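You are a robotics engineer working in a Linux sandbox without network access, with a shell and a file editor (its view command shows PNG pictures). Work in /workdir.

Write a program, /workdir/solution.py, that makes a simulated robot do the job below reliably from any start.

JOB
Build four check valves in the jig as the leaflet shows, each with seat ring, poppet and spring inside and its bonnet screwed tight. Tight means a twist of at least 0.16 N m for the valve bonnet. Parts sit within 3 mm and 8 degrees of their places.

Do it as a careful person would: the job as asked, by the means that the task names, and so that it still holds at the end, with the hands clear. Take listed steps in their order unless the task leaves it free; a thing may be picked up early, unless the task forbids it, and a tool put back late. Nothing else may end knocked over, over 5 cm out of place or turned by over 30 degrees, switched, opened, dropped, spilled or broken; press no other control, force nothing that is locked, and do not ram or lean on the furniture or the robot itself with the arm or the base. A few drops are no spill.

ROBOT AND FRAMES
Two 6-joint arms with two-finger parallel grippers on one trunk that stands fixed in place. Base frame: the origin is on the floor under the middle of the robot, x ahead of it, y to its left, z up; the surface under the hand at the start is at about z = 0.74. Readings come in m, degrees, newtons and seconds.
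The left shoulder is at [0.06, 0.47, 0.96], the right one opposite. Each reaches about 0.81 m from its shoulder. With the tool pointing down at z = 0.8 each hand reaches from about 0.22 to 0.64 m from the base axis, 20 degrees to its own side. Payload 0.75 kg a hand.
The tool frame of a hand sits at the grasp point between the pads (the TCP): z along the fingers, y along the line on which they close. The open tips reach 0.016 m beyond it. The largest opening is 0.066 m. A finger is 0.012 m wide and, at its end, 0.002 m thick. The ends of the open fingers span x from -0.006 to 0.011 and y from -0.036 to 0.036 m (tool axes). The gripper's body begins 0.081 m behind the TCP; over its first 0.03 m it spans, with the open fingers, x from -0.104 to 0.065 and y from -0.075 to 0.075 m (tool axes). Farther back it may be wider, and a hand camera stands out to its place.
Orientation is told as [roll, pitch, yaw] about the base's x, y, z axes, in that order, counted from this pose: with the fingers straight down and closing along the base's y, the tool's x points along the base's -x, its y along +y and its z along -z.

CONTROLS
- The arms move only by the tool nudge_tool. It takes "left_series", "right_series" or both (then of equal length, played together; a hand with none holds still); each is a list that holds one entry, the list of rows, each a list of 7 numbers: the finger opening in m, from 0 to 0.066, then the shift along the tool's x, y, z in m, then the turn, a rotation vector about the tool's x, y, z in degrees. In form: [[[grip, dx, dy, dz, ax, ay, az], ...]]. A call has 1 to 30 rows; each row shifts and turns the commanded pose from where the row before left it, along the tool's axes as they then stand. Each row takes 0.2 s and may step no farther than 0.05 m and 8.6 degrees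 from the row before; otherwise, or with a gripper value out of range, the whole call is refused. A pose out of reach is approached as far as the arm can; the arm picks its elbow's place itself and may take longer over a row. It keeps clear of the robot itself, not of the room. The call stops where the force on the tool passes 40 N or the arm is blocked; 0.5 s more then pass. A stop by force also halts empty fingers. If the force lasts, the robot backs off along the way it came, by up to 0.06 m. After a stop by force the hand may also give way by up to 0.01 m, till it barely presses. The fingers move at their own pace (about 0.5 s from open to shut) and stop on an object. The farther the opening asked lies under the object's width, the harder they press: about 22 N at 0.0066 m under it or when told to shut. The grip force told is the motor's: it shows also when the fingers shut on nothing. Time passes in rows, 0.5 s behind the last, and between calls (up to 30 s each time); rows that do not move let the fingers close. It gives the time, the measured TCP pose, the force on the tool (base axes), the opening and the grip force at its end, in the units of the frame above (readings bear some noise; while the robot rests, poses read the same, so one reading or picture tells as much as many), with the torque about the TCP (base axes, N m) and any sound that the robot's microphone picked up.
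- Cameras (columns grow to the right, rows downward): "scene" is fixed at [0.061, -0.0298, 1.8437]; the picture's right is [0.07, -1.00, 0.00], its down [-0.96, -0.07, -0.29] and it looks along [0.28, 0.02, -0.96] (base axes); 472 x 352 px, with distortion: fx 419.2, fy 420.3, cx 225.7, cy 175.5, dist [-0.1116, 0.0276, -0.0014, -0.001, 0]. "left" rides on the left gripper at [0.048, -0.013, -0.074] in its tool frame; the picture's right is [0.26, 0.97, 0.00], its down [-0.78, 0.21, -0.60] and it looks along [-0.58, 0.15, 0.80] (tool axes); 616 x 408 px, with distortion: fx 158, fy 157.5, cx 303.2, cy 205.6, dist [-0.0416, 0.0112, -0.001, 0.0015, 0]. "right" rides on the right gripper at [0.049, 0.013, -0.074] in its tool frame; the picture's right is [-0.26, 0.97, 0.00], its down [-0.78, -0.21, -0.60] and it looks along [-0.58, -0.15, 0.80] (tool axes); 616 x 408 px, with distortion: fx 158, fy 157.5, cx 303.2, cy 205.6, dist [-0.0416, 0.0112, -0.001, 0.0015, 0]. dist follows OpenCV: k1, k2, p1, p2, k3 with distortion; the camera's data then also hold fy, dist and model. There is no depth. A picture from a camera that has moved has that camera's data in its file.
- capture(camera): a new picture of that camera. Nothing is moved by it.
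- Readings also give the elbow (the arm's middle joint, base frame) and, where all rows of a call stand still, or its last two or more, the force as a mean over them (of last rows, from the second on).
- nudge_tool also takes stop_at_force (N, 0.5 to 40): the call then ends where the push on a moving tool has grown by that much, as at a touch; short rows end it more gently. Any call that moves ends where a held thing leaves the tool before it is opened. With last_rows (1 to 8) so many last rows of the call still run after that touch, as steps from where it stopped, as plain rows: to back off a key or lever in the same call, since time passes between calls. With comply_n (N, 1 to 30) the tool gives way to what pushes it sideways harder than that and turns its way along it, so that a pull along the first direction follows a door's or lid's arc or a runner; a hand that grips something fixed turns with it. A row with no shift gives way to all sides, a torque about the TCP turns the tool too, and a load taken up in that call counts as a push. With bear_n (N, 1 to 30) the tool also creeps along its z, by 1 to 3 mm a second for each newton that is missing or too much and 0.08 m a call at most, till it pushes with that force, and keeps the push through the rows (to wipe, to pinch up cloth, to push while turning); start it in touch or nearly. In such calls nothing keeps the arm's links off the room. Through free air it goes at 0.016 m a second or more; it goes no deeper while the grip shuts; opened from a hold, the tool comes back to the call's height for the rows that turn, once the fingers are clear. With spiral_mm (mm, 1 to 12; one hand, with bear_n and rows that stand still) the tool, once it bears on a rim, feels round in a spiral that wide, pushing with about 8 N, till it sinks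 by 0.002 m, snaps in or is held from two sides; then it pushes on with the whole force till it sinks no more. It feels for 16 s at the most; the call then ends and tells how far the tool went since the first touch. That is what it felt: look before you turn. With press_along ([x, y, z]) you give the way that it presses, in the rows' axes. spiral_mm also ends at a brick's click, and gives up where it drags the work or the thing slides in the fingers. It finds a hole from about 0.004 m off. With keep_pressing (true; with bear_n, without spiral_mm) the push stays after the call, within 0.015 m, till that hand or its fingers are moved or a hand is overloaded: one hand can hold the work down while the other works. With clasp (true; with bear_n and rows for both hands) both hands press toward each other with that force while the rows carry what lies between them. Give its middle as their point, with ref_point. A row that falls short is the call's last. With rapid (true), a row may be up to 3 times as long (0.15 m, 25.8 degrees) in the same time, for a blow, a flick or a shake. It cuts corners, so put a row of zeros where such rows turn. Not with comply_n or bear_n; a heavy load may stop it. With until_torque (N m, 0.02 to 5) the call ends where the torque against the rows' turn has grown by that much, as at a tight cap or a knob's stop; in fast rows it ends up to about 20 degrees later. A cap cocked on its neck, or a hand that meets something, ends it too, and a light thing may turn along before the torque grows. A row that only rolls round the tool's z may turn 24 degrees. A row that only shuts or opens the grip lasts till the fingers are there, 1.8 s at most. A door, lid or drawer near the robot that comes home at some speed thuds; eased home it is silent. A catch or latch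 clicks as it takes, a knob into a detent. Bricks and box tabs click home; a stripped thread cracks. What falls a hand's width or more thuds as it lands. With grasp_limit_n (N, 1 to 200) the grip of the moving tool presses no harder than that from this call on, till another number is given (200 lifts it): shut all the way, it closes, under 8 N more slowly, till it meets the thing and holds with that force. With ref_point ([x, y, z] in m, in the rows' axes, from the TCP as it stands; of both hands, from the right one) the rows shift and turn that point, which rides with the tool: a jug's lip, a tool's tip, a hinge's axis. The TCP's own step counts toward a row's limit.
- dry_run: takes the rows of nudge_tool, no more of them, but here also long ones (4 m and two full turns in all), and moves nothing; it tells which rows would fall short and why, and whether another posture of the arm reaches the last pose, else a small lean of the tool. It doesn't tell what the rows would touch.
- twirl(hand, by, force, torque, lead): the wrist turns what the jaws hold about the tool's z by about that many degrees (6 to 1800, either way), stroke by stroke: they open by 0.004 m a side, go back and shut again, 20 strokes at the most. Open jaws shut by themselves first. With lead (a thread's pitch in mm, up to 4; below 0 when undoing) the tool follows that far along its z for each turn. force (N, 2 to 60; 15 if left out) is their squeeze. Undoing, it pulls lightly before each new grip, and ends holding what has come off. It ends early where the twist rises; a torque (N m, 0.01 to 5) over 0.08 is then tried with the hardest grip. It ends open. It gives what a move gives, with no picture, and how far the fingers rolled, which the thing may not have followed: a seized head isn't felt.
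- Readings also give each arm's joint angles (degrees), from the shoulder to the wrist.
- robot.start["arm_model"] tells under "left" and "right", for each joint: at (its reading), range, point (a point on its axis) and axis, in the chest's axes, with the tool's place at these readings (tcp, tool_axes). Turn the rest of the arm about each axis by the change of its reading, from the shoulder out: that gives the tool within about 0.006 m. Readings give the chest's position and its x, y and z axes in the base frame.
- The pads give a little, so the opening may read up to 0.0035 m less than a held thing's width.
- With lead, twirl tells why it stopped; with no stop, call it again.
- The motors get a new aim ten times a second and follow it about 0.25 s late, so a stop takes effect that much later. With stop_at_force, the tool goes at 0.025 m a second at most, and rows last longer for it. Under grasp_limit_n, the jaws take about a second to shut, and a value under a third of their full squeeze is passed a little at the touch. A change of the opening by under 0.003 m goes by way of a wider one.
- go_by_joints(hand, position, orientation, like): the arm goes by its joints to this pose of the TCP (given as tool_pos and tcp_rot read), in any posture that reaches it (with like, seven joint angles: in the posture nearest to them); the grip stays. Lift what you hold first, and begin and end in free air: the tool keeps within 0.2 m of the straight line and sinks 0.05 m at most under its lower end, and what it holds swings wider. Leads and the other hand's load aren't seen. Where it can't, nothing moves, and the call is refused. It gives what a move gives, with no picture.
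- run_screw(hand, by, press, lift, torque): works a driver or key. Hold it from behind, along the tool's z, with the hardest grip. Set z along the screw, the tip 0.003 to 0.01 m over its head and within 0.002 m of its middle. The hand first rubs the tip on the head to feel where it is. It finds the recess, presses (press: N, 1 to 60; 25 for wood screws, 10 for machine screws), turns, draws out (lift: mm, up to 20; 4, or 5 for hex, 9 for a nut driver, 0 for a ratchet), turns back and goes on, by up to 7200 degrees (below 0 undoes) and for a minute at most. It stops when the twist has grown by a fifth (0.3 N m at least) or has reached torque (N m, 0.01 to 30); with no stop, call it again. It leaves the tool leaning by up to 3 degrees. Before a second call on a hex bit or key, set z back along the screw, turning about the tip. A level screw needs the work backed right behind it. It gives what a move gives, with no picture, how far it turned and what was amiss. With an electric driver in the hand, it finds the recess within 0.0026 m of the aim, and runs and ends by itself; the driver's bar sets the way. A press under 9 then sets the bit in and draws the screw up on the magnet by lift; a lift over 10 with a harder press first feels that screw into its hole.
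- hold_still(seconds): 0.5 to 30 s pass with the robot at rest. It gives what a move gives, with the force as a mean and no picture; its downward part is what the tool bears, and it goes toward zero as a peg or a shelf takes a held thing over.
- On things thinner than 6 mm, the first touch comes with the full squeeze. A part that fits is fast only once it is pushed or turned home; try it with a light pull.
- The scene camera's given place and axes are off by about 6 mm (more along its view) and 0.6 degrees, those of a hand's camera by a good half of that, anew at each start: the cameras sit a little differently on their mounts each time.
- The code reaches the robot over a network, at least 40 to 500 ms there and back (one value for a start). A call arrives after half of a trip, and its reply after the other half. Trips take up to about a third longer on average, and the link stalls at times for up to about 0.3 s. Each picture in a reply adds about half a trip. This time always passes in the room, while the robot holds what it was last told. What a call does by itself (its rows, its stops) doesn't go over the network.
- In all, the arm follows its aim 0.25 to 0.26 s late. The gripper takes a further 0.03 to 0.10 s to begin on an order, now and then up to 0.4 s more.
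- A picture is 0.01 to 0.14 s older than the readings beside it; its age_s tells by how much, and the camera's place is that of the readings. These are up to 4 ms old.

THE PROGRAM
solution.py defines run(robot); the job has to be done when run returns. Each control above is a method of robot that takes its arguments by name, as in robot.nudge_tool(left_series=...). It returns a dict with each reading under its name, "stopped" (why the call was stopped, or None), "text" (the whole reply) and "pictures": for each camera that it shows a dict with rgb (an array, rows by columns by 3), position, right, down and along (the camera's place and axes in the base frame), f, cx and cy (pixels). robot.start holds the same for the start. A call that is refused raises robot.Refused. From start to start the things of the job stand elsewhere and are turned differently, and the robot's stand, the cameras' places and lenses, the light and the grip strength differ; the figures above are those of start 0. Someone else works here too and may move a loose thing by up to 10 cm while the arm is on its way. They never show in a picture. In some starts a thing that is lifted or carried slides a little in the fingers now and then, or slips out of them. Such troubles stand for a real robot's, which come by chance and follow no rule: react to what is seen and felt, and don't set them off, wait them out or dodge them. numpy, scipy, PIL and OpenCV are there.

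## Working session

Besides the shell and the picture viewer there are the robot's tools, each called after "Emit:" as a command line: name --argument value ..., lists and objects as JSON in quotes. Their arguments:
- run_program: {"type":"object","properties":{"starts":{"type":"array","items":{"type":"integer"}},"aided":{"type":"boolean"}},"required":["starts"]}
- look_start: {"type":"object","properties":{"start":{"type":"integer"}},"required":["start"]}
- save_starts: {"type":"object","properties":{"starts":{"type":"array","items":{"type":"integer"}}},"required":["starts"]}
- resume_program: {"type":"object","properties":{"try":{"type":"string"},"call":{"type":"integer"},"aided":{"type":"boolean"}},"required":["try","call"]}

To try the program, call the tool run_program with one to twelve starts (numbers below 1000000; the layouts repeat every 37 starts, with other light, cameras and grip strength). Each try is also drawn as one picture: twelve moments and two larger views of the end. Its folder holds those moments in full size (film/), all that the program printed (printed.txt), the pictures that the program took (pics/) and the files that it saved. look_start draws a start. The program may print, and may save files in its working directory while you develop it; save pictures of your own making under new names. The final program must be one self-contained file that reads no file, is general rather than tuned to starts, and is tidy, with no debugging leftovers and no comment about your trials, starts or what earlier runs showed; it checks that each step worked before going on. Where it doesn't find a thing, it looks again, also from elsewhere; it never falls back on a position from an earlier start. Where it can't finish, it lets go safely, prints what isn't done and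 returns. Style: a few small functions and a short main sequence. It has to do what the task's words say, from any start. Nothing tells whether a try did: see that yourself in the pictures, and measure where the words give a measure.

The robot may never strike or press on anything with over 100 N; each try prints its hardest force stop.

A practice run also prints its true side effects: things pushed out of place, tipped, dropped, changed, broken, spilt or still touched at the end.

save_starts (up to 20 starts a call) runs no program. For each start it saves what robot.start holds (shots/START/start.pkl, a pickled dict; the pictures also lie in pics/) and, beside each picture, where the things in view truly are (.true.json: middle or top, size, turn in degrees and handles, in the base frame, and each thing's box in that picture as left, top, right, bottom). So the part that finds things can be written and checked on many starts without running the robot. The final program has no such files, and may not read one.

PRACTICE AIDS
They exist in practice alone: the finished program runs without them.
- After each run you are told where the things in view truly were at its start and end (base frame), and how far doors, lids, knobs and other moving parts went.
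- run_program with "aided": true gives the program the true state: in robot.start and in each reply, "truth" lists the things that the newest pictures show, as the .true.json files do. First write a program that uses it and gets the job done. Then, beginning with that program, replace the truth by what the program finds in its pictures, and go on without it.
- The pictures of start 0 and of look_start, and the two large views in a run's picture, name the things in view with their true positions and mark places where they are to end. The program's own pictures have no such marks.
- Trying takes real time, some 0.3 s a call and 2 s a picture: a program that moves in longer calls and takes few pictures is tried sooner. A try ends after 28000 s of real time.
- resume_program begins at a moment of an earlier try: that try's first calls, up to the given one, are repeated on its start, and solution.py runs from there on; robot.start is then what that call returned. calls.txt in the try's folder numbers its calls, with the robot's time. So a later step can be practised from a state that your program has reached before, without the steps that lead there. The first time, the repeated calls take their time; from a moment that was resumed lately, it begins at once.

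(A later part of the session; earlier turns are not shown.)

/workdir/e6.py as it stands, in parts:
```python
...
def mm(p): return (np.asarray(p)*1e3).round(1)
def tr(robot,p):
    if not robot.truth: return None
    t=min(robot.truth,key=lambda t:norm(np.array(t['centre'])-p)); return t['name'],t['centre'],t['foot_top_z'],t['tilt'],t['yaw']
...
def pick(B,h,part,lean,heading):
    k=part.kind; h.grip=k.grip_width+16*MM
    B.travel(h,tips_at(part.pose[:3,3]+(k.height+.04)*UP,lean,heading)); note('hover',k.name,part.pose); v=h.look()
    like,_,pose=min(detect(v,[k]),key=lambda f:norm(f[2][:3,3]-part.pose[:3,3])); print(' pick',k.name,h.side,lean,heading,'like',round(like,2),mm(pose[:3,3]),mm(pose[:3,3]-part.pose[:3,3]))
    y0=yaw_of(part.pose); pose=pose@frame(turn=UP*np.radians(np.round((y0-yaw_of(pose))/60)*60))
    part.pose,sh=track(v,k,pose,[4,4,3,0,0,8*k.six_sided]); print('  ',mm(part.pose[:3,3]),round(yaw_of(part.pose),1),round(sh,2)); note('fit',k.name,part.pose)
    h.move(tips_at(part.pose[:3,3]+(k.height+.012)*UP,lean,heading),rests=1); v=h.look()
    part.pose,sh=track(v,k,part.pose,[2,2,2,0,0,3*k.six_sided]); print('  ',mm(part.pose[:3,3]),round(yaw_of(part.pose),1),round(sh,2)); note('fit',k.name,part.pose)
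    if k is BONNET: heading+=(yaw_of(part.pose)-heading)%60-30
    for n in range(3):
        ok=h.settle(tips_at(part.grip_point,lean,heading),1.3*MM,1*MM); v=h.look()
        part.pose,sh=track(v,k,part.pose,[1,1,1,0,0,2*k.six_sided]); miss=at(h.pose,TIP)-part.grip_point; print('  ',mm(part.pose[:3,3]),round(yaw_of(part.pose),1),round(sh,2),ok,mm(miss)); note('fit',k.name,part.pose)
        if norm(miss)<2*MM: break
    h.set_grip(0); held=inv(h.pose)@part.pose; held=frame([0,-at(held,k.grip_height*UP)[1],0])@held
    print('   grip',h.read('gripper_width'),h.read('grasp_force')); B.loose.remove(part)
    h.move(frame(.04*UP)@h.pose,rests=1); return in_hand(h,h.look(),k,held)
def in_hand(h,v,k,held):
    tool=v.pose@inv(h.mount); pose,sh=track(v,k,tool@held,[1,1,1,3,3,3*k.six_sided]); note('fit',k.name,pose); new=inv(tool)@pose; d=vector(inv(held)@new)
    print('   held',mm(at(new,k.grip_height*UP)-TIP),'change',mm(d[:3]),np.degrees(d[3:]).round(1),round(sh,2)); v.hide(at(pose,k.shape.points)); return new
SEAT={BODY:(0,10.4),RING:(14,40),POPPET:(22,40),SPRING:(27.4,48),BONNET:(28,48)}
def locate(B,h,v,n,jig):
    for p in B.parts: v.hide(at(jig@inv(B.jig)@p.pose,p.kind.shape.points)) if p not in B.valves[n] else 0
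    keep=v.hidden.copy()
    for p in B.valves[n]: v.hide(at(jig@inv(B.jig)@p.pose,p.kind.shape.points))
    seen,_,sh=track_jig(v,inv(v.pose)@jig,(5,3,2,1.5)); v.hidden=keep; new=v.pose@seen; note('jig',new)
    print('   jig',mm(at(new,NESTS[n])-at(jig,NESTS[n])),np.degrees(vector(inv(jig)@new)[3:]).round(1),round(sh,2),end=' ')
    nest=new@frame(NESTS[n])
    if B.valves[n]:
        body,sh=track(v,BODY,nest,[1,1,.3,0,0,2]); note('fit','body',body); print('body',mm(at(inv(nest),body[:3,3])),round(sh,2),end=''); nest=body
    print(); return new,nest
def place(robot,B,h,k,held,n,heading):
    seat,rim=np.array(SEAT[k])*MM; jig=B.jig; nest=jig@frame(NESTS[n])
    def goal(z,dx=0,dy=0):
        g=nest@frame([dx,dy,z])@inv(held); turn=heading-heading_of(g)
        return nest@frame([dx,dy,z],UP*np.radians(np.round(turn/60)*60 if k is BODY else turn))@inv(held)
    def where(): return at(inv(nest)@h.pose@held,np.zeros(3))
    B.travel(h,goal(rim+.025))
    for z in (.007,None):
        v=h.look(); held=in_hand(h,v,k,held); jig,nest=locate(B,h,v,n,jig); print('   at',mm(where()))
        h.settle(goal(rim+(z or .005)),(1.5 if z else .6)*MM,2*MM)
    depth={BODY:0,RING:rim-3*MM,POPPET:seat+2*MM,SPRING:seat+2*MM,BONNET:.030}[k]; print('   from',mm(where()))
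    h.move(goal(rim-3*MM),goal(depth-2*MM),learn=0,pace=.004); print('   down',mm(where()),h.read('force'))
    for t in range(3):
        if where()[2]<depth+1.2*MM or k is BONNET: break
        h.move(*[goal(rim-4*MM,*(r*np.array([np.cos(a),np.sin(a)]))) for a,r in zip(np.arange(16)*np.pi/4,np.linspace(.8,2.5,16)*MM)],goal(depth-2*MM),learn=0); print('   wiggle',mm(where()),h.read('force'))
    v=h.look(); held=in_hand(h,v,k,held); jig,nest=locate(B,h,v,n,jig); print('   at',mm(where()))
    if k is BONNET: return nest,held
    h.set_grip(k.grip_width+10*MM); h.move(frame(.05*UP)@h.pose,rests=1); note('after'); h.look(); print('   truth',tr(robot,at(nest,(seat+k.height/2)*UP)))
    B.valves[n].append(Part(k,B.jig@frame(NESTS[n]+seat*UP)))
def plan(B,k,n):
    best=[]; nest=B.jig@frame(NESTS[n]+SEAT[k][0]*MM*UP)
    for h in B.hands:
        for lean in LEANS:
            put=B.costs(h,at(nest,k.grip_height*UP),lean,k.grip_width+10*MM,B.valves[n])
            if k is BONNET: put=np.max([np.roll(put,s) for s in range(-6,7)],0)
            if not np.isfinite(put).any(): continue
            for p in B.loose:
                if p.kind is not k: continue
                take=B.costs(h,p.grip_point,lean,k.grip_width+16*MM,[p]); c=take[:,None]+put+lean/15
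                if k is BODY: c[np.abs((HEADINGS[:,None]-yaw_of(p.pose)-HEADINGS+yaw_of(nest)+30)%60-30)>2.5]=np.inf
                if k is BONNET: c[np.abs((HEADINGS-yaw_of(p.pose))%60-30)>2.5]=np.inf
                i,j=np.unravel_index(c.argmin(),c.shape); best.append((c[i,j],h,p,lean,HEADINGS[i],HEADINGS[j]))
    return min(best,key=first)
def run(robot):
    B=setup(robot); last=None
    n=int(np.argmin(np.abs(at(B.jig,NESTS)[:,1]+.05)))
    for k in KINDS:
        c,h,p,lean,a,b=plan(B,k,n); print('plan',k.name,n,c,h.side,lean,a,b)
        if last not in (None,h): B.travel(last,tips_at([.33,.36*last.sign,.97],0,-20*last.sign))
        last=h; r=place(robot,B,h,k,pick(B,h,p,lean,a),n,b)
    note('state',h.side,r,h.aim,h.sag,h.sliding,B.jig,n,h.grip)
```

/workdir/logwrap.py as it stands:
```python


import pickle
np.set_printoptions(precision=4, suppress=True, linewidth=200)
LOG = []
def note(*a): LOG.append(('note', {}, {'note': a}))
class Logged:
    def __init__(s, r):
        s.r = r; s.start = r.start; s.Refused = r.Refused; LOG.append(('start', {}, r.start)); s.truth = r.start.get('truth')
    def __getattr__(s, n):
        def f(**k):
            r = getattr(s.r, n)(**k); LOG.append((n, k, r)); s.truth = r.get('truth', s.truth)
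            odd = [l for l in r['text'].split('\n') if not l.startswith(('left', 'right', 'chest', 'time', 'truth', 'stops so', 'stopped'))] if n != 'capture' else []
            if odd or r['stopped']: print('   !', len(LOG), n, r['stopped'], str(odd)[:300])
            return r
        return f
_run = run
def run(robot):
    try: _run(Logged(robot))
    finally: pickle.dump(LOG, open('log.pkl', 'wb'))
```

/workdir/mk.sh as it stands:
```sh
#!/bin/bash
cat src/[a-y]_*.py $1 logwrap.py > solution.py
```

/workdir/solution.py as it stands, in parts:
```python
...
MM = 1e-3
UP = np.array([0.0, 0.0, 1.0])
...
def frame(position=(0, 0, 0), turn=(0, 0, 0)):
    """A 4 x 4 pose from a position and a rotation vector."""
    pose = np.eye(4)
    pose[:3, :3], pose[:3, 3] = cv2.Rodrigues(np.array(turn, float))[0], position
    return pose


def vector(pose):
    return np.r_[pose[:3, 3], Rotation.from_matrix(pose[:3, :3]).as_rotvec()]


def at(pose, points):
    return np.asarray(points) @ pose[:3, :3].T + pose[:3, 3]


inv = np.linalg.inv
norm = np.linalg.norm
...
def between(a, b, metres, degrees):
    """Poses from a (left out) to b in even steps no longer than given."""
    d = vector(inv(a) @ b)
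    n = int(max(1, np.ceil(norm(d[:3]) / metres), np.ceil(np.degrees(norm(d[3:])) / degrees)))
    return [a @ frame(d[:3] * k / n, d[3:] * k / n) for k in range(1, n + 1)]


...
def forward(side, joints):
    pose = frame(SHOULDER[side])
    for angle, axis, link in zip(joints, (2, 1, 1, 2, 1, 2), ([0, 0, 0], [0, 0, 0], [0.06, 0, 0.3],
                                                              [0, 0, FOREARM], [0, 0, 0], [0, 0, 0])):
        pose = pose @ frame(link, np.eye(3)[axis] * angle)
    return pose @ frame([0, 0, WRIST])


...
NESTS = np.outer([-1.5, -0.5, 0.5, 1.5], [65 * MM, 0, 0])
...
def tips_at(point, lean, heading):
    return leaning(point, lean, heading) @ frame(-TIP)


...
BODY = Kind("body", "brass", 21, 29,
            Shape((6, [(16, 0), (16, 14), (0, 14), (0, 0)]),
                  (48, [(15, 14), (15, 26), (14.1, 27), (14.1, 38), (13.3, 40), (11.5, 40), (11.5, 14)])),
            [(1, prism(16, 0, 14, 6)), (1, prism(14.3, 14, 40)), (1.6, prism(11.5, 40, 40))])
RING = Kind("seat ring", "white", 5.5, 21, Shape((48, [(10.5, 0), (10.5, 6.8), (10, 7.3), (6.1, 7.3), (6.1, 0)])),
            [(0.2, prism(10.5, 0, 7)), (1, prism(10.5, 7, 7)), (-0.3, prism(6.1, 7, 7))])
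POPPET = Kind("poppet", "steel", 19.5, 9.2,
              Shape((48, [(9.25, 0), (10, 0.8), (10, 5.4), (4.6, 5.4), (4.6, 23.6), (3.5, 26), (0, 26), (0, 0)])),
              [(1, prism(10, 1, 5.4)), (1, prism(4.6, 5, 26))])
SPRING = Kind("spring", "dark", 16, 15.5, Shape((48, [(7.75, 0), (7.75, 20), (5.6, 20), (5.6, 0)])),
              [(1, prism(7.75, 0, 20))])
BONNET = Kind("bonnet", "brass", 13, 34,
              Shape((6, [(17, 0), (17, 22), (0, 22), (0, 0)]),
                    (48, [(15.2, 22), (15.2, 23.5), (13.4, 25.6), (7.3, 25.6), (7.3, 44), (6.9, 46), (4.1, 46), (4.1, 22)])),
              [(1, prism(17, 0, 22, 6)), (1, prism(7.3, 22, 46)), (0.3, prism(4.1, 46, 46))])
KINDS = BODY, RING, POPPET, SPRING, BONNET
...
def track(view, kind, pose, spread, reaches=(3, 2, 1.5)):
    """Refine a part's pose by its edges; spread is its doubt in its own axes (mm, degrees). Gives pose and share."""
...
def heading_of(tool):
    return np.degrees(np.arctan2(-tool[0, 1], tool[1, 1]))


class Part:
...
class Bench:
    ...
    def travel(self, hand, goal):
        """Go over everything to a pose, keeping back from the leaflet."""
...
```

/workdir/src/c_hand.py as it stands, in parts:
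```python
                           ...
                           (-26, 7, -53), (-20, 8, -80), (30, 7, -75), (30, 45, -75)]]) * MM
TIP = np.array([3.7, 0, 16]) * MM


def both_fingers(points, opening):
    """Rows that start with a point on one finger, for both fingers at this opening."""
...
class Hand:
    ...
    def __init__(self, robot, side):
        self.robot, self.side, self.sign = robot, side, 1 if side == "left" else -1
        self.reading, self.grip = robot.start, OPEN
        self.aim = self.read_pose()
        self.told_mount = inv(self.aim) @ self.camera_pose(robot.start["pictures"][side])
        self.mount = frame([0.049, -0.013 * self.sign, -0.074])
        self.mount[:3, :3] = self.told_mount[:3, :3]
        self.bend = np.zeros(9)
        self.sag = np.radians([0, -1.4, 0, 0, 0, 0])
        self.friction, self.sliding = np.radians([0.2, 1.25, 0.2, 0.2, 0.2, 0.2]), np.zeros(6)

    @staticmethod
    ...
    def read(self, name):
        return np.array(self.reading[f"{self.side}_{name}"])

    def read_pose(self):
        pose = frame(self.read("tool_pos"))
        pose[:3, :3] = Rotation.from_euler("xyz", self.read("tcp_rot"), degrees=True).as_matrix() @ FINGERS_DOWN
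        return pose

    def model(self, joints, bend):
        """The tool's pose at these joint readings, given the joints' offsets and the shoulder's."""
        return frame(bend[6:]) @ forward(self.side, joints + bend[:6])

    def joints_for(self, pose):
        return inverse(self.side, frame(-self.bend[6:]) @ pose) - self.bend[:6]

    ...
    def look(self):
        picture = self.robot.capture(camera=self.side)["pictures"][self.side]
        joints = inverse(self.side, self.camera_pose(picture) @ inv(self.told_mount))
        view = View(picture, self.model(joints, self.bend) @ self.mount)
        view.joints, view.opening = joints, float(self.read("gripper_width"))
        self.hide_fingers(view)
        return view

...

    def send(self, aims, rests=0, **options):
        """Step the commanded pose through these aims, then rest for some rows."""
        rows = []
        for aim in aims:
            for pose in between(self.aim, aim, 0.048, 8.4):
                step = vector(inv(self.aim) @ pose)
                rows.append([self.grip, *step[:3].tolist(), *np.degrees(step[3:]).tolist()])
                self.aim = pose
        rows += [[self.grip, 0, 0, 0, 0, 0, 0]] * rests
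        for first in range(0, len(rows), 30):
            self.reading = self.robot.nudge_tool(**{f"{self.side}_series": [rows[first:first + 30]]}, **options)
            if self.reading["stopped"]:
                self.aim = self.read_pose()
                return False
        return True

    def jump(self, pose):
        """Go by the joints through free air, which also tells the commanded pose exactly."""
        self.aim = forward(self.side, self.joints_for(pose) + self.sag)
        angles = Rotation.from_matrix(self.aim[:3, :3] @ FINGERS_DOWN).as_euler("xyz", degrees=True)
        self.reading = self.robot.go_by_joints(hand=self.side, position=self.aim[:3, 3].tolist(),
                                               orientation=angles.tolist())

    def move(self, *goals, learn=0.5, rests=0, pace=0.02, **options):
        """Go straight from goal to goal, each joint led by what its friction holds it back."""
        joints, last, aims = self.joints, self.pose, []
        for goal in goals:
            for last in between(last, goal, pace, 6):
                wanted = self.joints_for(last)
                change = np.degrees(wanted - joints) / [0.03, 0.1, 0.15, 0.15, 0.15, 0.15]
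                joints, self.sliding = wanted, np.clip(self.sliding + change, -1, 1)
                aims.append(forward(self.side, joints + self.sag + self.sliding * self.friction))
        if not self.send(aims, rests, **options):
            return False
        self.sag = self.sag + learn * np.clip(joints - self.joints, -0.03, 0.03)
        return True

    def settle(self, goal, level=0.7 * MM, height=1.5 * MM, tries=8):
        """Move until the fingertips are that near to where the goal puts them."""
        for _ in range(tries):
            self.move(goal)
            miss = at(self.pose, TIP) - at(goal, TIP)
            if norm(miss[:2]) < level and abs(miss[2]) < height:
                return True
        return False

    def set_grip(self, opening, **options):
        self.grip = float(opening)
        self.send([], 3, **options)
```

View /workdir/v/a.png

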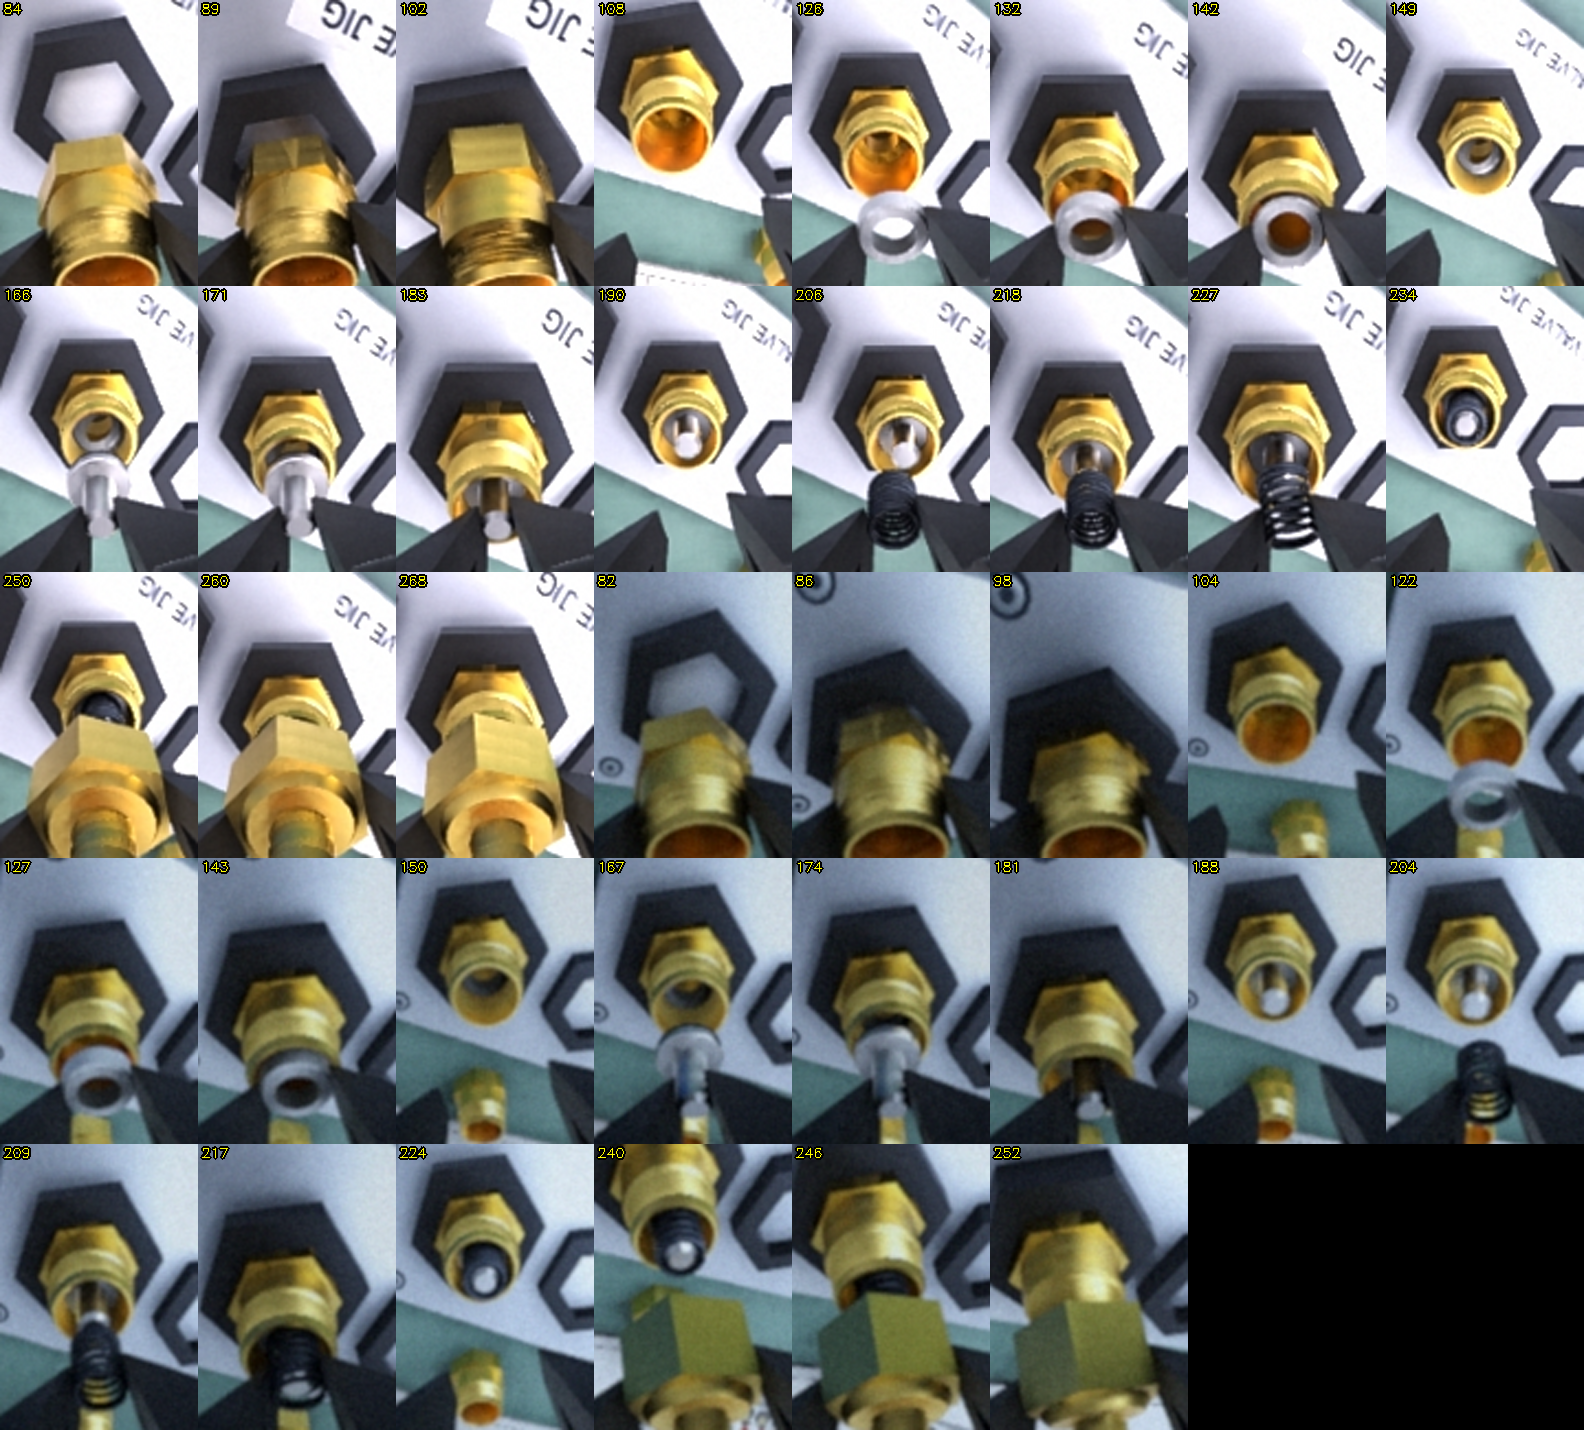

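```bash
cd /workdir && python - <<'E'
s=open('src/c_hand.py').read()
a=s.index('    def send(self'); b=s.index('    def jump(')
s=s[:a]+'''    def send(self, aims, rests=0, **options):
        """Step the commanded pose through these aims, then rest for some rows. False if it was stopped."""
        rows = []
        for aim in aims:
            for pose in between(self.aim, aim, 0.048, 8.4):
                step = vector(inv(self.aim) @ pose)
                shift, turn = step[:3].round(4), np.degrees(step[3:]).round(2)
                rows.append([self.grip, *shift.tolist(), *turn.tolist()])
                self.aim = self.aim @ frame(shift, np.radians(turn))
        rows += [[self.grip, 0, 0, 0, 0, 0, 0]] * rests
        for k in range(0, len(rows), 30):
            self.reading = self.robot.nudge_tool(**{f"{self.side}_series": [rows[k:k + 30]]}, **options)
            if self.reading["stopped"]:
                self.aim = self.read_pose()
                return False
        return True

'''+s[b:]
a=s.index('    def move(self'); b=s.index('    def settle(')
s=s[:a]+'''    def steer(self, way, learn=0.5, rests=0, **options):
        """Go through these joint angles; a joint that is to move is led by what its friction holds it back."""
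        joints, sliding, aims = self.joints, 0, []
        for wanted in way:
            joints, sliding = wanted, np.clip(sliding + (wanted - joints) / JOINT_SLACK, -1, 1)
            aims.append(forward(self.side, joints + self.sag + sliding * JOINT_FRICTION))
        arrived = self.send(aims, rests, **options)
        self.sag = self.sag + arrived * learn * np.clip(joints - self.joints, -0.02, 0.02)
        return arrived

    def move(self, *goals, pace=0.02, **options):
        """Go straight from goal to goal."""
        poses = [pose for a, b in zip((self.pose, *goals), goals) for pose in between(a, b, pace, 6)]
        return self.steer([self.joints_for(pose) for pose in poses], **options)

'''+s[b:]
s=s.replace("        self.friction, self.sliding = np.radians([0.2, 1.25, 0.2, 0.2, 0.2, 0.2]), np.zeros(6)\n","")
s=s.replace("self.sag = np.radians([0, -1.4, 0, 0, 0, 0])","self.sag = np.radians([0, -1.45, -0.4, 0, 0, 0])")
s=s.replace("TIP = np.array([3.7, 0, 16]) * MM\n","TIP = np.array([3.7, 0, 16]) * MM\nJOINT_FRICTION = np.radians([0.16, 1.35, 0.35, 0.25, 0.28, 0.25])\nJOINT_SLACK = np.radians([0.05, 0.1, 0.2, 0.25, 0.25, 0.3])\n")
open('src/c_hand.py','w').write(s)
s=open('logwrap.py').read()
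s=s.replace("_run = run\n","""_run = run
import base64, copy
def checkpoint(name, B, *more):
    keep = [(h.robot, h.reading) for h in B.hands]
    for h in B.hands: h.robot = h.reading = None
    class P(pickle.Pickler):
        def persistent_id(s, o): return o.name if isinstance(o, Kind) else None
    import io; f = io.BytesIO(); P(f).dump((B, *more)); note('checkpoint', name, sum(n not in ('note', 'start') for n, k, r in LOG), f.getvalue())
    for h, k in zip(B.hands, keep): h.robot, h.reading = k
def restore(robot):
    class U(pickle.Unpickler):
        def persistent_load(s, o): return [k for k in KINDS if k.name == o][0]
        def find_class(s, m, n): return globals()[n] if n in ('Bench', 'Hand', 'Part') else super().find_class(m, n)
    import io; x = U(io.BytesIO(base64.b64decode(STATE))).load()
    for h in x[0].hands: h.robot, h.reading = robot, robot.start
    note('cal', {h.side: (h.bend, h.mount) for h in x[0].hands}, x[0].jig)
    return x
""")
open('logwrap.py','w').write(s)
s=open('e6.py').read()
a=s.index('def place('); b=s.index('def plan(')
s=s[:a]+'''def place(robot,B,h,k,held,n,heading):
    seat,rim=np.array(SEAT[k])*MM; jig=B.jig; nest=jig@frame(NESTS[n]+FLOOR*UP)
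    def goal(z,dx=0,dy=0):
        g=nest@frame([dx,dy,z])@inv(held); turn=heading-heading_of(g)
        return nest@frame([dx,dy,z],UP*np.radians(np.round(turn/60)*60 if k is BODY else turn))@inv(held)
    def where(q=None): return at(inv(nest)@h.model(h.joints if q is None else q,h.bend)@held,np.zeros(3))
    def dipped(q,depth):
        e=np.eye(6)[1]; return q+e*depth/((where(q)-where(q+e*1e-3))[2]/1e-3)
    B.travel(h,goal(rim+.025)); v=h.look(); held=in_hand(h,v,k,held); jig,nest=locate(B,h,v,n,jig); print('   at',mm(where()))
    for t in range(8):
        h.move(goal(rim+.006),rests=1)
        if t%3==0: v=h.look(); held=in_hand(h,v,k,held); jig,nest=locate(B,h,v,n,jig)
        for i in range(12):
            z=where()[2]-rim; miss=where(dipped(h.joints,z))
            if norm(miss[:2])<.5*MM and 1*MM<z<6*MM: break
            h.steer([dipped(h.joints_for(goal(rim)),-(z if 2*MM<z<5*MM else 3.5*MM))],learn=.3)
        print('   peck',i,mm(miss),round(z*1e3,1),end='')
        for i in range(4):
            h.steer([dipped(h.joints,where()[2]-rim+(3+i)*MM)],learn=0); print(' ->',mm(where()-rim*UP),end='')
            if where()[2]<rim-1.7*MM: break
        print()
        if where()[2]<rim-1.7*MM: break
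    depth={BODY:0,RING:rim-2*MM,POPPET:seat+2*MM,SPRING:seat+8*MM,BONNET:.030}[k]; stall=0
    while where()[2]>depth+1*MM and stall<3:
        z=where()[2]; h.move(goal(z-(3+stall)*MM),learn=0); stall=stall+1 if z-where()[2]<.7*MM else 0; print('   ',mm(where()),end='')
    print()
    v=h.look(); held=in_hand(h,v,k,held); jig,nest=locate(B,h,v,n,jig); print('   at',mm(where()))
    if k is BONNET: return nest,held
    h.set_grip(k.grip_width+10*MM); h.move(frame(.05*UP)@h.pose,rests=1); note('after'); h.look(); print('   truth',tr(robot,at(nest,(seat+k.height/2)*UP)))
    B.valves[n].append(Part(k,B.jig@frame(NESTS[n]+(seat+FLOOR)*UP)))
FLOOR=2*MM
'''+s[b:]
s=s.replace("nest=new@frame(NESTS[n])","nest=new@frame(NESTS[n]+FLOOR*UP)").replace("track(v,BODY,nest,[1,1,.3,0,0,2])","track(v,BODY,nest,[1,1,1,0,0,2])").replace("BODY:(0,10.4)","BODY:(0,8.4)").replace("BONNET:(28,48)","BONNET:(28,40)")
s=s.replace("note('state',h.side,r,h.aim,h.sag,h.sliding,B.jig,n,h.grip)","checkpoint('screw',B,h,r,n)")
s=s.replace("h.settle(tips_at(part.grip_point,lean,heading),1.3*MM,1*MM)","h.settle(tips_at(part.grip_point,lean,heading),1.3*MM,.8*MM,12)")
open('e6.py','w').write(s)
E
./mk.sh e6.py; cat > state.py <<'E'
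import sys,pickle,base64
L=pickle.load(open(sys.argv[1]+'/log.pkl','rb'))
C=[r['note'] for n,k,r in L if n=='note' and r['note'][0]=='checkpoint']
c=[c for c in C if c[1]==sys.argv[2]][-1]
open('solution.py','a').write('\nSTATE=%r\n'%base64.b64encode(c[3]).decode()); print('resume at call',c[2])
E
```

```text
(no output)
```

Emit:
run_program --starts '[2,9,7]' --aided true

```text
start 2: the program crashed; ended at 289 s after 274 calls; force stops 3, the hardest at 47 N; side effects: cv bonnet is still touched; picture: runs/015_start2/film.png
truly, at the start (base frame, m): valve body middle [0.546, 0.066, 0.76], turned -77.0 degrees; valve body middle [0.438, 0.177, 0.764], turned 151.0 degrees; valve body middle [0.317, 0.115, 0.76], turned -1.0 degrees; valve body middle [0.536, 0.192, 0.764], turned 144.0 degrees; seat ring middle [0.652, -0.33, 0.744], turned -168.0 degrees; seat ring middle [0.395, -0.397, 0.744], turned 31.0 degrees; seat ring middle [0.324, 0.043, 0.744], turned 80.0 degrees; seat ring middle [0.596, -0.294, 0.744], turned -154.0 degrees; poppet middle [0.433, -0.341, 0.757], turned -100.0 degrees; poppet middle [0.316, -0.104, 0.753], turned -94.0 degrees; poppet middle [0.533, -0.155, 0.753], turned -58.0 degrees; poppet middle [0.561, -0.075, 0.753], turned -137.0 degrees; valve spring middle [0.391, -0.045, 0.75], turned -175.0 degrees; valve spring middle [0.264, -0.098, 0.75], turned 114.0 degrees; valve spring middle [0.395, -0.167, 0.75], turned -161.0 degrees; valve spring middle [0.412, -0.235, 0.754], turned 84.0 degrees
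truly, at the end (base frame, m): valve body middle [0.546, 0.066, 0.76], turned -77.0 degrees; valve body middle [0.438, 0.177, 0.764], turned 151.0 degrees; valve body middle [0.705, -0.435, 0.756], turned 62.0 degrees; valve body middle [0.536, 0.192, 0.764], turned 144.0 degrees; seat ring middle [0.474, -0.04, 0.756], turned -139.0 degrees; seat ring middle [0.324, 0.043, 0.744], turned 80.0 degrees; seat ring middle [0.596, -0.294, 0.744], turned -154.0 degrees; poppet middle [0.433, -0.341, 0.757], turned -100.0 degrees; poppet middle [0.472, -0.041, 0.773], turned -105.0 degrees; poppet middle [0.533, -0.155, 0.753], turned -58.0 degrees; poppet middle [0.561, -0.075, 0.753], turned -137.0 degrees; valve spring middle [0.391, -0.045, 0.75], turned -175.0 degrees; valve spring middle [0.492, -0.047, 0.771], turned 75.0 degrees; valve spring middle [0.395, -0.167, 0.75], turned -161.0 degrees; valve bonnet middle [0.476, -0.04, 0.805], turned 135.0 degrees; valve bonnet middle [0.522, 0.393, 0.763], turned -10.0 degrees
  742.3] -0.0 0.5
   [264.6 -99.9 741.7] -0.0 0.61
   [264.6 -99.3 741.6] -0.0 0.67 True [ 0.  -1.8 -0.3]
   grip 0.0144 33.1
   held [ 0.7 -0.  -0.9] change [0.5 0.7 0.1] [ 1.  -0.8 -0. ] 0.88
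   held [ 0.6 -0.1 -0.8] change [ 0.2  0.1 -0.1] [ 0.3 -0.5 -0. ] 0.6
   jig [-1.1 -0.8 -0.1] [0.2 0.1 0.1] 0.93 body [-0.1  0.1  0. ] 0.28
   at [ 1.9 -0.8 68.6]
   held [ 0.8  0.1 -0.6] change [-0.2  0.  -0.3] [ 0.3 -0.  -0. ] 0.5
   jig [0.1 0.1 0.2] [ 0.   0.2 -0. ] 0.89 body [-0.  -0.1  0.2] 0.23
   peck 5 [ 0.4 -0.1 48. ] 2.4 -> [-0.5  1.4 -3.5]
    [ 0.1  0.6 41.6]    [-0.7  0.8 35.8]
   held [ 1.  -0.  -0.4] change [ 0.1 -0.  -0.2] [ 0.4 -0.3 -0. ] 0.5
   jig [ 0.1 -0.1  0.2] [-0.1  0.1 -0. ] 0.92 body [0.2 0.3 0.1] 0.27
   at [-1.1  0.4 35.5]
   truth ('poppet', [0.472, -0.041, 0.773], [0.76, 0.786], 0, -105.0)
plan bonnet 1 3.0847869298461883 right 10 50 45
 pick bonnet right 10 50 like 0.84 [314.9 -28.  742. ] [ 0.8 -3.   0. ]
   [314.1 -28.5 740.6] 20.1 0.8
   [313.8 -28.4 740.2] 19.9 0.8
   [313.7 -28.3 739.9] 20.0 0.81 True [-0.9 -0.1  0.3]
   grip 0.0334 32.5
   held [-0.7 -0.2  0.4] change [-0.2 -0.4  0.2] [-0.1 -0.5  0.2] 0.8
   held [-0.5 -0.2  0.4] change [-0.1 -0.1  0. ] [-0.   0.1 -0.2] 0.78
   jig [-1.1 -0.7  0. ] [0.2 0.2 0. ] 0.93 body [ 0.1  0.5 -0.1] 0.4
   at [-0.9 -0.  60.7]
   held [-0.5 -0.2  0.4] change [ 0. -0.  0.] [-0.1 -0.   0.1] 0.76
   jig [-0.1  0.2 -0. ] [0.1 0.1 0.1] 0.91 body [0.3 0.3 0. ] 0.37
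   peck 3 [ 0.  0. 40.] 4.2 -> [-1.4  0.8 -5.1]
    [ 1.2 -1.3 31.9]    [ 0.9 -0.8 30.3]
   held [-0.5 -0.2  0.4] change [-0.1  0.1 -0. ] [0.1 0.1 0. ] 0.78
   jig [-0.1 -0.1  0.7] [-0.2 -0.1 -0.1] 0.91 body [0.2 0.1 0.1] 0.35
   at [ 1.1 -0.7 29.4]
Traceback (most recent call last):
  File "solution.py", line 834, in run
    try: _run(Logged(robot))
         ~~~~^^^^^^^^^^^^^^^
  File "solution.py", line 799, in run
    checkpoint('screw',B,h,r,n)
    ~~~~~~~~~~^^^^^^^^^^^^^^^^^
  File "solution.py", line 823, in checkpoint
    import io; f = io.BytesIO(); P(f).dump((B, *more)); note('checkpoint', name, sum(n not in ('note', 'start') for n, k, r in LOG), f.getvalue())
                                 ~~~~~~~~~^^^^^^^^^^^^
_pickle.PicklingError: Can't pickle <class '<run_path>.Bench'>: import of module '<run_path>' failed

start 9: the program crashed; ended at 271 s after 262 calls; force stops 0; side effects: cv bonnet is still touched; picture: runs/015_start9/film.png
truly, at the start (base frame, m): valve body middle [0.351, 0.424, 0.76], turned -104.0 degrees; valve body middle [0.387, -0.016, 0.76], turned -120.0 degrees; valve body middle [0.338, 0.148, 0.76], turned -106.0 degrees; valve body middle [0.613, -0.017, 0.76], turned 2.0 degrees; seat ring middle [0.382, 0.089, 0.744], turned 91.0 degrees; seat ring middle [0.317, -0.075, 0.744], turned -55.0 degrees; seat ring middle [0.474, -0.37, 0.744], turned 44.0 degrees; seat ring middle [0.425, -0.076, 0.744], turned 151.0 degrees; poppet middle [0.333, 0.023, 0.753], turned 178.0 degrees; poppet middle [0.302, -0.207, 0.753], turned -58.0 degrees; poppet middle [0.41, -0.216, 0.757], turned -118.0 degrees; poppet middle [0.375, -0.079, 0.753], turned -177.0 degrees; valve spring middle [0.583, -0.33, 0.75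], turned 156.0 degrees; valve spring middle [0.333, -0.021, 0.75], turned -34.0 degrees; valve spring middle [0.545, -0.169, 0.754], turned 96.0 degrees; valve spring middle [0.462, -0.229, 0.754], turned 88.0 degrees
truly, at the end (base frame, m): valve body middle [0.351, 0.424, 0.76], turned -104.0 degrees; valve body middle [0.525, -0.056, 0.772], turned -151.0 degrees; valve body middle [0.613, -0.017, 0.76], turned 2.0 degrees; seat ring middle [0.474, -0.37, 0.744], turned 44.0 degrees; seat ring middle [0.425, -0.076, 0.744], turned 151.0 degrees; poppet middle [0.302, -0.207, 0.753], turned -58.0 degrees; poppet middle [0.375, -0.079, 0.753], turned -177.0 degrees; valve spring middle [0.583, -0.33, 0.75], turned 156.0 degrees; valve spring middle [0.333, -0.021, 0.75], turned -34.0 degrees; valve spring middle [0.545, -0.169, 0.754], turned 96.0 degrees; valve bonnet middle [0.378, 0.242, 0.767], turned -138.0 degrees; valve bonnet middle [0.525, -0.056, 0.808], turned 129.0 degrees; valve bonnet middle [0.461, 0.32, 0.767], turned 166.0 degrees; valve bonnet middle [0.6, 0.165, 0.763], turned 57.0 degrees; blue kit tray middle [0.474, -0.215, 0.746], turned -90.0 degrees; valve leaflet middle [0.746, 0.04, 0.873], turned -91.0 degrees
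-0.1  0.  -0. ] 0.47
   held [ 1.6 -0.  -1.1] change [ 0.   0.1 -0.1] [ 0.3 -0.1 -0. ] 0.48
   jig [-1.8 -0.7 -0.3] [-0.2 -0.3  0.1] 0.82 body [-0.4  0.5  0.1] 0.56
   at [ 3.5 -3.7 69.7]
   held [ 1.6 -0.  -1. ] change [ 0.1  0.  -0.1] [ 0.1 -0.2 -0. ] 0.54
   jig [0.  0.3 0.2] [-0.1  0.  -0. ] 0.8 body [-0.3  0.5 -0.1] 0.51
   peck 4 [-0.4  0.2 48. ] 3.8 -> [-1.   0.8 -1.7] -> [-0.9  1.  -2.4]
    [-0.  -0.6 43.5]    [-0.1 -0.2 42.8]    [-0.5  0.1 41.3]    [-0.3  0.1 38.7]    [ 1.1  0.  36.3]
   held [ 1.6 -0.1 -1. ] change [ 0.1 -0.1 -0.1] [-0.2 -0.2 -0. ] 0.64
   jig [-0.1 -0.1  0.5] [-0.2 -0.   0. ] 0.72 body [-0.4  0.5 -0. ] 0.41
   at [ 1.2 -0.3 35.6]
   truth ('valve spring', [0.524, -0.056, 0.79], [0.78, 0.801], 0, 100.0)
plan bonnet 0 9.969659314587403 right 35 70 40
 pick bonnet right 35 70 like 0.86 [451.5 103.1 742. ] [ 0.8 -3.8  0. ]
   [451.6 103.9 741.1] 43.3 0.77
   [451.2 104.3 741. ] 43.6 0.78
   [451.  104.5 740.9] 43.5 0.71 True [-0.   0.2  0.6]
   grip 0.0338 32.2
   held [-0.3 -0.3 -0.7] change [ 0.1 -0.3  0.4] [ 0.2 -0.6 -0.2] 0.55
   held [-0.2 -0.2 -0.4] change [-0.1 -0.1 -0.3] [-0.5  0.7 -0.5] 0.65
   jig [-1.  -0.7  1. ] [ 0.3  0.1 -0.2] 0.79 body [-0.6  0.8 -0.3] 0.48
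   at [-1.1 -4.3 68.1]
   held [-0.1 -0.3 -0.3] change [ 0.  -0.  -0.1] [ 0.   0.1 -0.1] 0.65
   jig [-0.3  0.2  0.5] [-0.  -0.1 -0. ] 0.69 body [-0.6  0.8 -0.6] 0.45
   peck 1 [ 0.  -0.2 40. ] 3.9 -> [-0.  -0.  -1.5] -> [-0.1 -0.2 -3.9]
    [-0.   0.1 33.5]    [ 0.2 -0.3 33.3]    [ 0.4 -0.3 33. ]    [ 0.7 -0.7 33.2]
   held [-0.2 -0.3 -0.3] change [-0.2 -0.1  0. ] [-0.6  0.9  0.2] 0.61
   jig [0.1 0.3 0.2] [-0.3 -0.  -0. ] 0.59 body [-0.3  0.2 -0.2] 0.37
   at [ 0.  -0.2 32.6]
Traceback (most recent call last):
  File "solution.py", line 834, in run
    try: _run(Logged(robot))
         ~~~~^^^^^^^^^^^^^^^
  File "solution.py", line 799, in run
    checkpoint('screw',B,h,r,n)
    ~~~~~~~~~~^^^^^^^^^^^^^^^^^
  File "solution.py", line 823, in checkpoint
    import io; f = io.BytesIO(); P(f).dump((B, *more)); note('checkpoint', name, sum(n not in ('note', 'start') for n, k, r in LOG), f.getvalue())
                                 ~~~~~~~~~^^^^^^^^^^^^
_pickle.PicklingError: Can't pickle <class '<run_path>.Bench'>: import of module '<run_path>' failed

start 7: the program crashed; ended at 382 s after 362 calls; force stops 0; side effects: cv spring is still touched; picture: runs/015_start7/film.png
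truly, at the start (base frame, m): valve body middle [0.308, 0.137, 0.76], turned -82.0 degrees; valve body middle [0.348, 0.276, 0.764], turned -72.0 degrees; valve body middle [0.518, 0.291, 0.764], turned 94.0 degrees; valve body middle [0.411, 0.135, 0.76], turned 95.0 degrees; seat ring middle [0.298, -0.055, 0.744], turned 114.0 degrees; seat ring middle [0.313, -0.213, 0.748], turned -133.0 degrees; seat ring middle [0.404, -0.127, 0.744], turned -82.0 degrees; seat ring middle [0.386, -0.394, 0.744], turned -132.0 degrees; poppet middle [0.401, -0.014, 0.753], turned 38.0 degrees; poppet middle [0.35, -0.28, 0.757], turned 154.0 degrees; poppet middle [0.516, -0.294, 0.757], turned 75.0 degrees; poppet middle [0.603, -0.328, 0.753], turned -140.0 degrees; valve spring middle [0.274, 0.009, 0.75], turned 44.0 degrees; valve spring middle [0.344, -0.327, 0.754], turned 78.0 degrees; valve spring middle [0.289, -0.127, 0.75], turned -177.0 degrees; valve spring middle [0.358, -0.089, 0.75], turned -144.0 degrees
truly, at the end (base frame, m): valve body middle [0.308, 0.137, 0.76], turned -82.0 degrees; valve body middle [0.348, 0.276, 0.764], turned -72.0 degrees; valve body middle [0.474, -0.041, 0.772], turned 30.0 degrees; valve body middle [0.411, 0.135, 0.76], turned 95.0 degrees; seat ring middle [0.313, -0.213, 0.748], turned -133.0 degrees; seat ring middle [0.404, -0.127, 0.744], turned -82.0 degrees; poppet middle [0.401, -0.014, 0.753], turned 38.0 degrees; poppet middle [0.35, -0.28, 0.757], turned 154.0 degrees; poppet middle [0.516, -0.294, 0.757], turned 75.0 degrees; poppet middle [0.476, -0.04, 0.787], turned -111.0 degrees; valve spring middle [0.476, -0.039, 0.79], turned 23.0 degrees; valve spring middle [0.344, -0.327, 0.754], turned 78.0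 degrees; valve spring middle [0.289, -0.127, 0.75], turned -177.0 degrees; valve spring middle [0.358, -0.089, 0.75], turned -144.0 degrees; valve bonnet middle [0.383, 0.07, 0.763], turned 3.0 degrees; valve bonnet middle [0.299, -0.028, 0.763], turned 57.0 degrees
 0. -0.  0.] 0.0
   held [-1.2 -0.1 -1.3] change [0.2 0.  0.1] [ 0.1 -0.1 -0.2] 0.19
   jig [-1.  -0.7  0.3] [-0.1 -0.1  0.1] 0.92 body [-0.   0.2  0.1] 0.67
   at [-2.2 -5.1 62.4]
   held [-1.3 -0.2 -1.3] change [0.1 0.  0. ] [0.2 0.  0.6] 0.3
   jig [-0.  -0.3  0.5] [-0.   0.1 -0.1] 0.87 body [-0.1  0.2  0. ] 0.55
   peck 1 [ 0.2  0.2 40. ] 2.8 -> [ 0.3 -0.  -0.1] -> [ 0.4 -0.  -0.1] -> [ 0.6 -0.2 -0. ] -> [ 0.8 -0.2 -0.1]
   peck 3 [ 0.1  0.5 40. ] 1.8 -> [ 0.1  0.3 -0. ] -> [ 0.3  0.2 -0.1] -> [ 0.4  0.1 -0.1] -> [ 0.8 -0.3 -0.1]
   peck 2 [ 0.2  0.4 40. ] 3.2 -> [ 0.3  0.1 -0.1] -> [ 0.5 -0.1 -0.2] -> [ 0.7 -0.2 -0.1] -> [ 0.9 -0.3 -0.1]
   held [-1.5 -0.4 -1.3] change [0.3 0.1 0.1] [1.  0.  0.1] 0.27
   jig [-0.2  0.4 -0.9] [ 0. -0.  0.] 0.88 body [ 0.1  0.3 -0.1] 0.6
   peck 4 [ 0.2 -0.1 40. ] 3.5 -> [ 0.5 -1.   1.1] -> [ 0.6 -1.   1.1] -> [ 0.7 -1.   1.1] -> [ 0.7 -1.1  1.1]
   peck 4 [-0.5 -0.2 40. ] 5.7 -> [ 0.4 -1.1  0.8] -> [ 0.5 -1.   0.8] -> [ 0.5 -1.2  0.8] -> [ 0.6 -1.3  0.8]
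   peck 6 [ 0.3 -0.2 40. ] 4.5 -> [ 1.  -0.3  1. ] -> [ 1.  -0.3  0.9] -> [ 1.1 -0.4  0.9] -> [ 1.2 -0.4  0.9]
   held [-1.5 -0.3 -1.4] change [-0.1  0.   0.1] [-0.3 -0.1  0.4] 0.37
   jig [0.2 0.2 0.1] [-0.  -0.1  0. ] 0.87 body [-0.   0.3 -0. ] 0.51
   peck 4 [ 0.4 -0.2 40. ] 4.1 -> [ 0.8 -0.8  1.1] -> [ 0.9 -0.9  1. ] -> [ 1. -1.  1.] -> [ 1. -1.  1.]
   peck 5 [-0.2  0.4 40. ] 5.7 -> [-0.1  0.   0.8] -> [0.1 0.  0.8] -> [ 0.2 -0.1  0.8] -> [ 0.4 -0.3  0.8]
    [ 0.8 -0.4 40.7]    [ 0.9 -0.5 40.8]    [ 1.2 -1.  41.1]
   held [-1.4 -0.5 -1.4] change [ 0.2 -0.2 -0. ] [ 0.2 -0.2  0.9] 0.3
   jig [ 0.3 -0.3  0.9] [-0.2  0.1 -0. ] 0.87 body [ 0.1  0.2 -0.1] 0.56
   at [ 1.2 -1.  40.2]
Traceback (most recent call last):
  File "solution.py", line 834, in run
    try: _run(Logged(robot))
         ~~~~^^^^^^^^^^^^^^^
  File "solution.py", line 799, in run
    checkpoint('screw',B,h,r,n)
    ~~~~~~~~~~^^^^^^^^^^^^^^^^^
  File "solution.py", line 823, in checkpoint
    import io; f = io.BytesIO(); P(f).dump((B, *more)); note('checkpoint', name, sum(n not in ('note', 'start') for n, k, r in LOG), f.getvalue())
                                 ~~~~~~~~~^^^^^^^^^^^^
_pickle.PicklingError: Can't pickle <class '<run_path>.Bench'>: import of module '<run_path>' failed
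```

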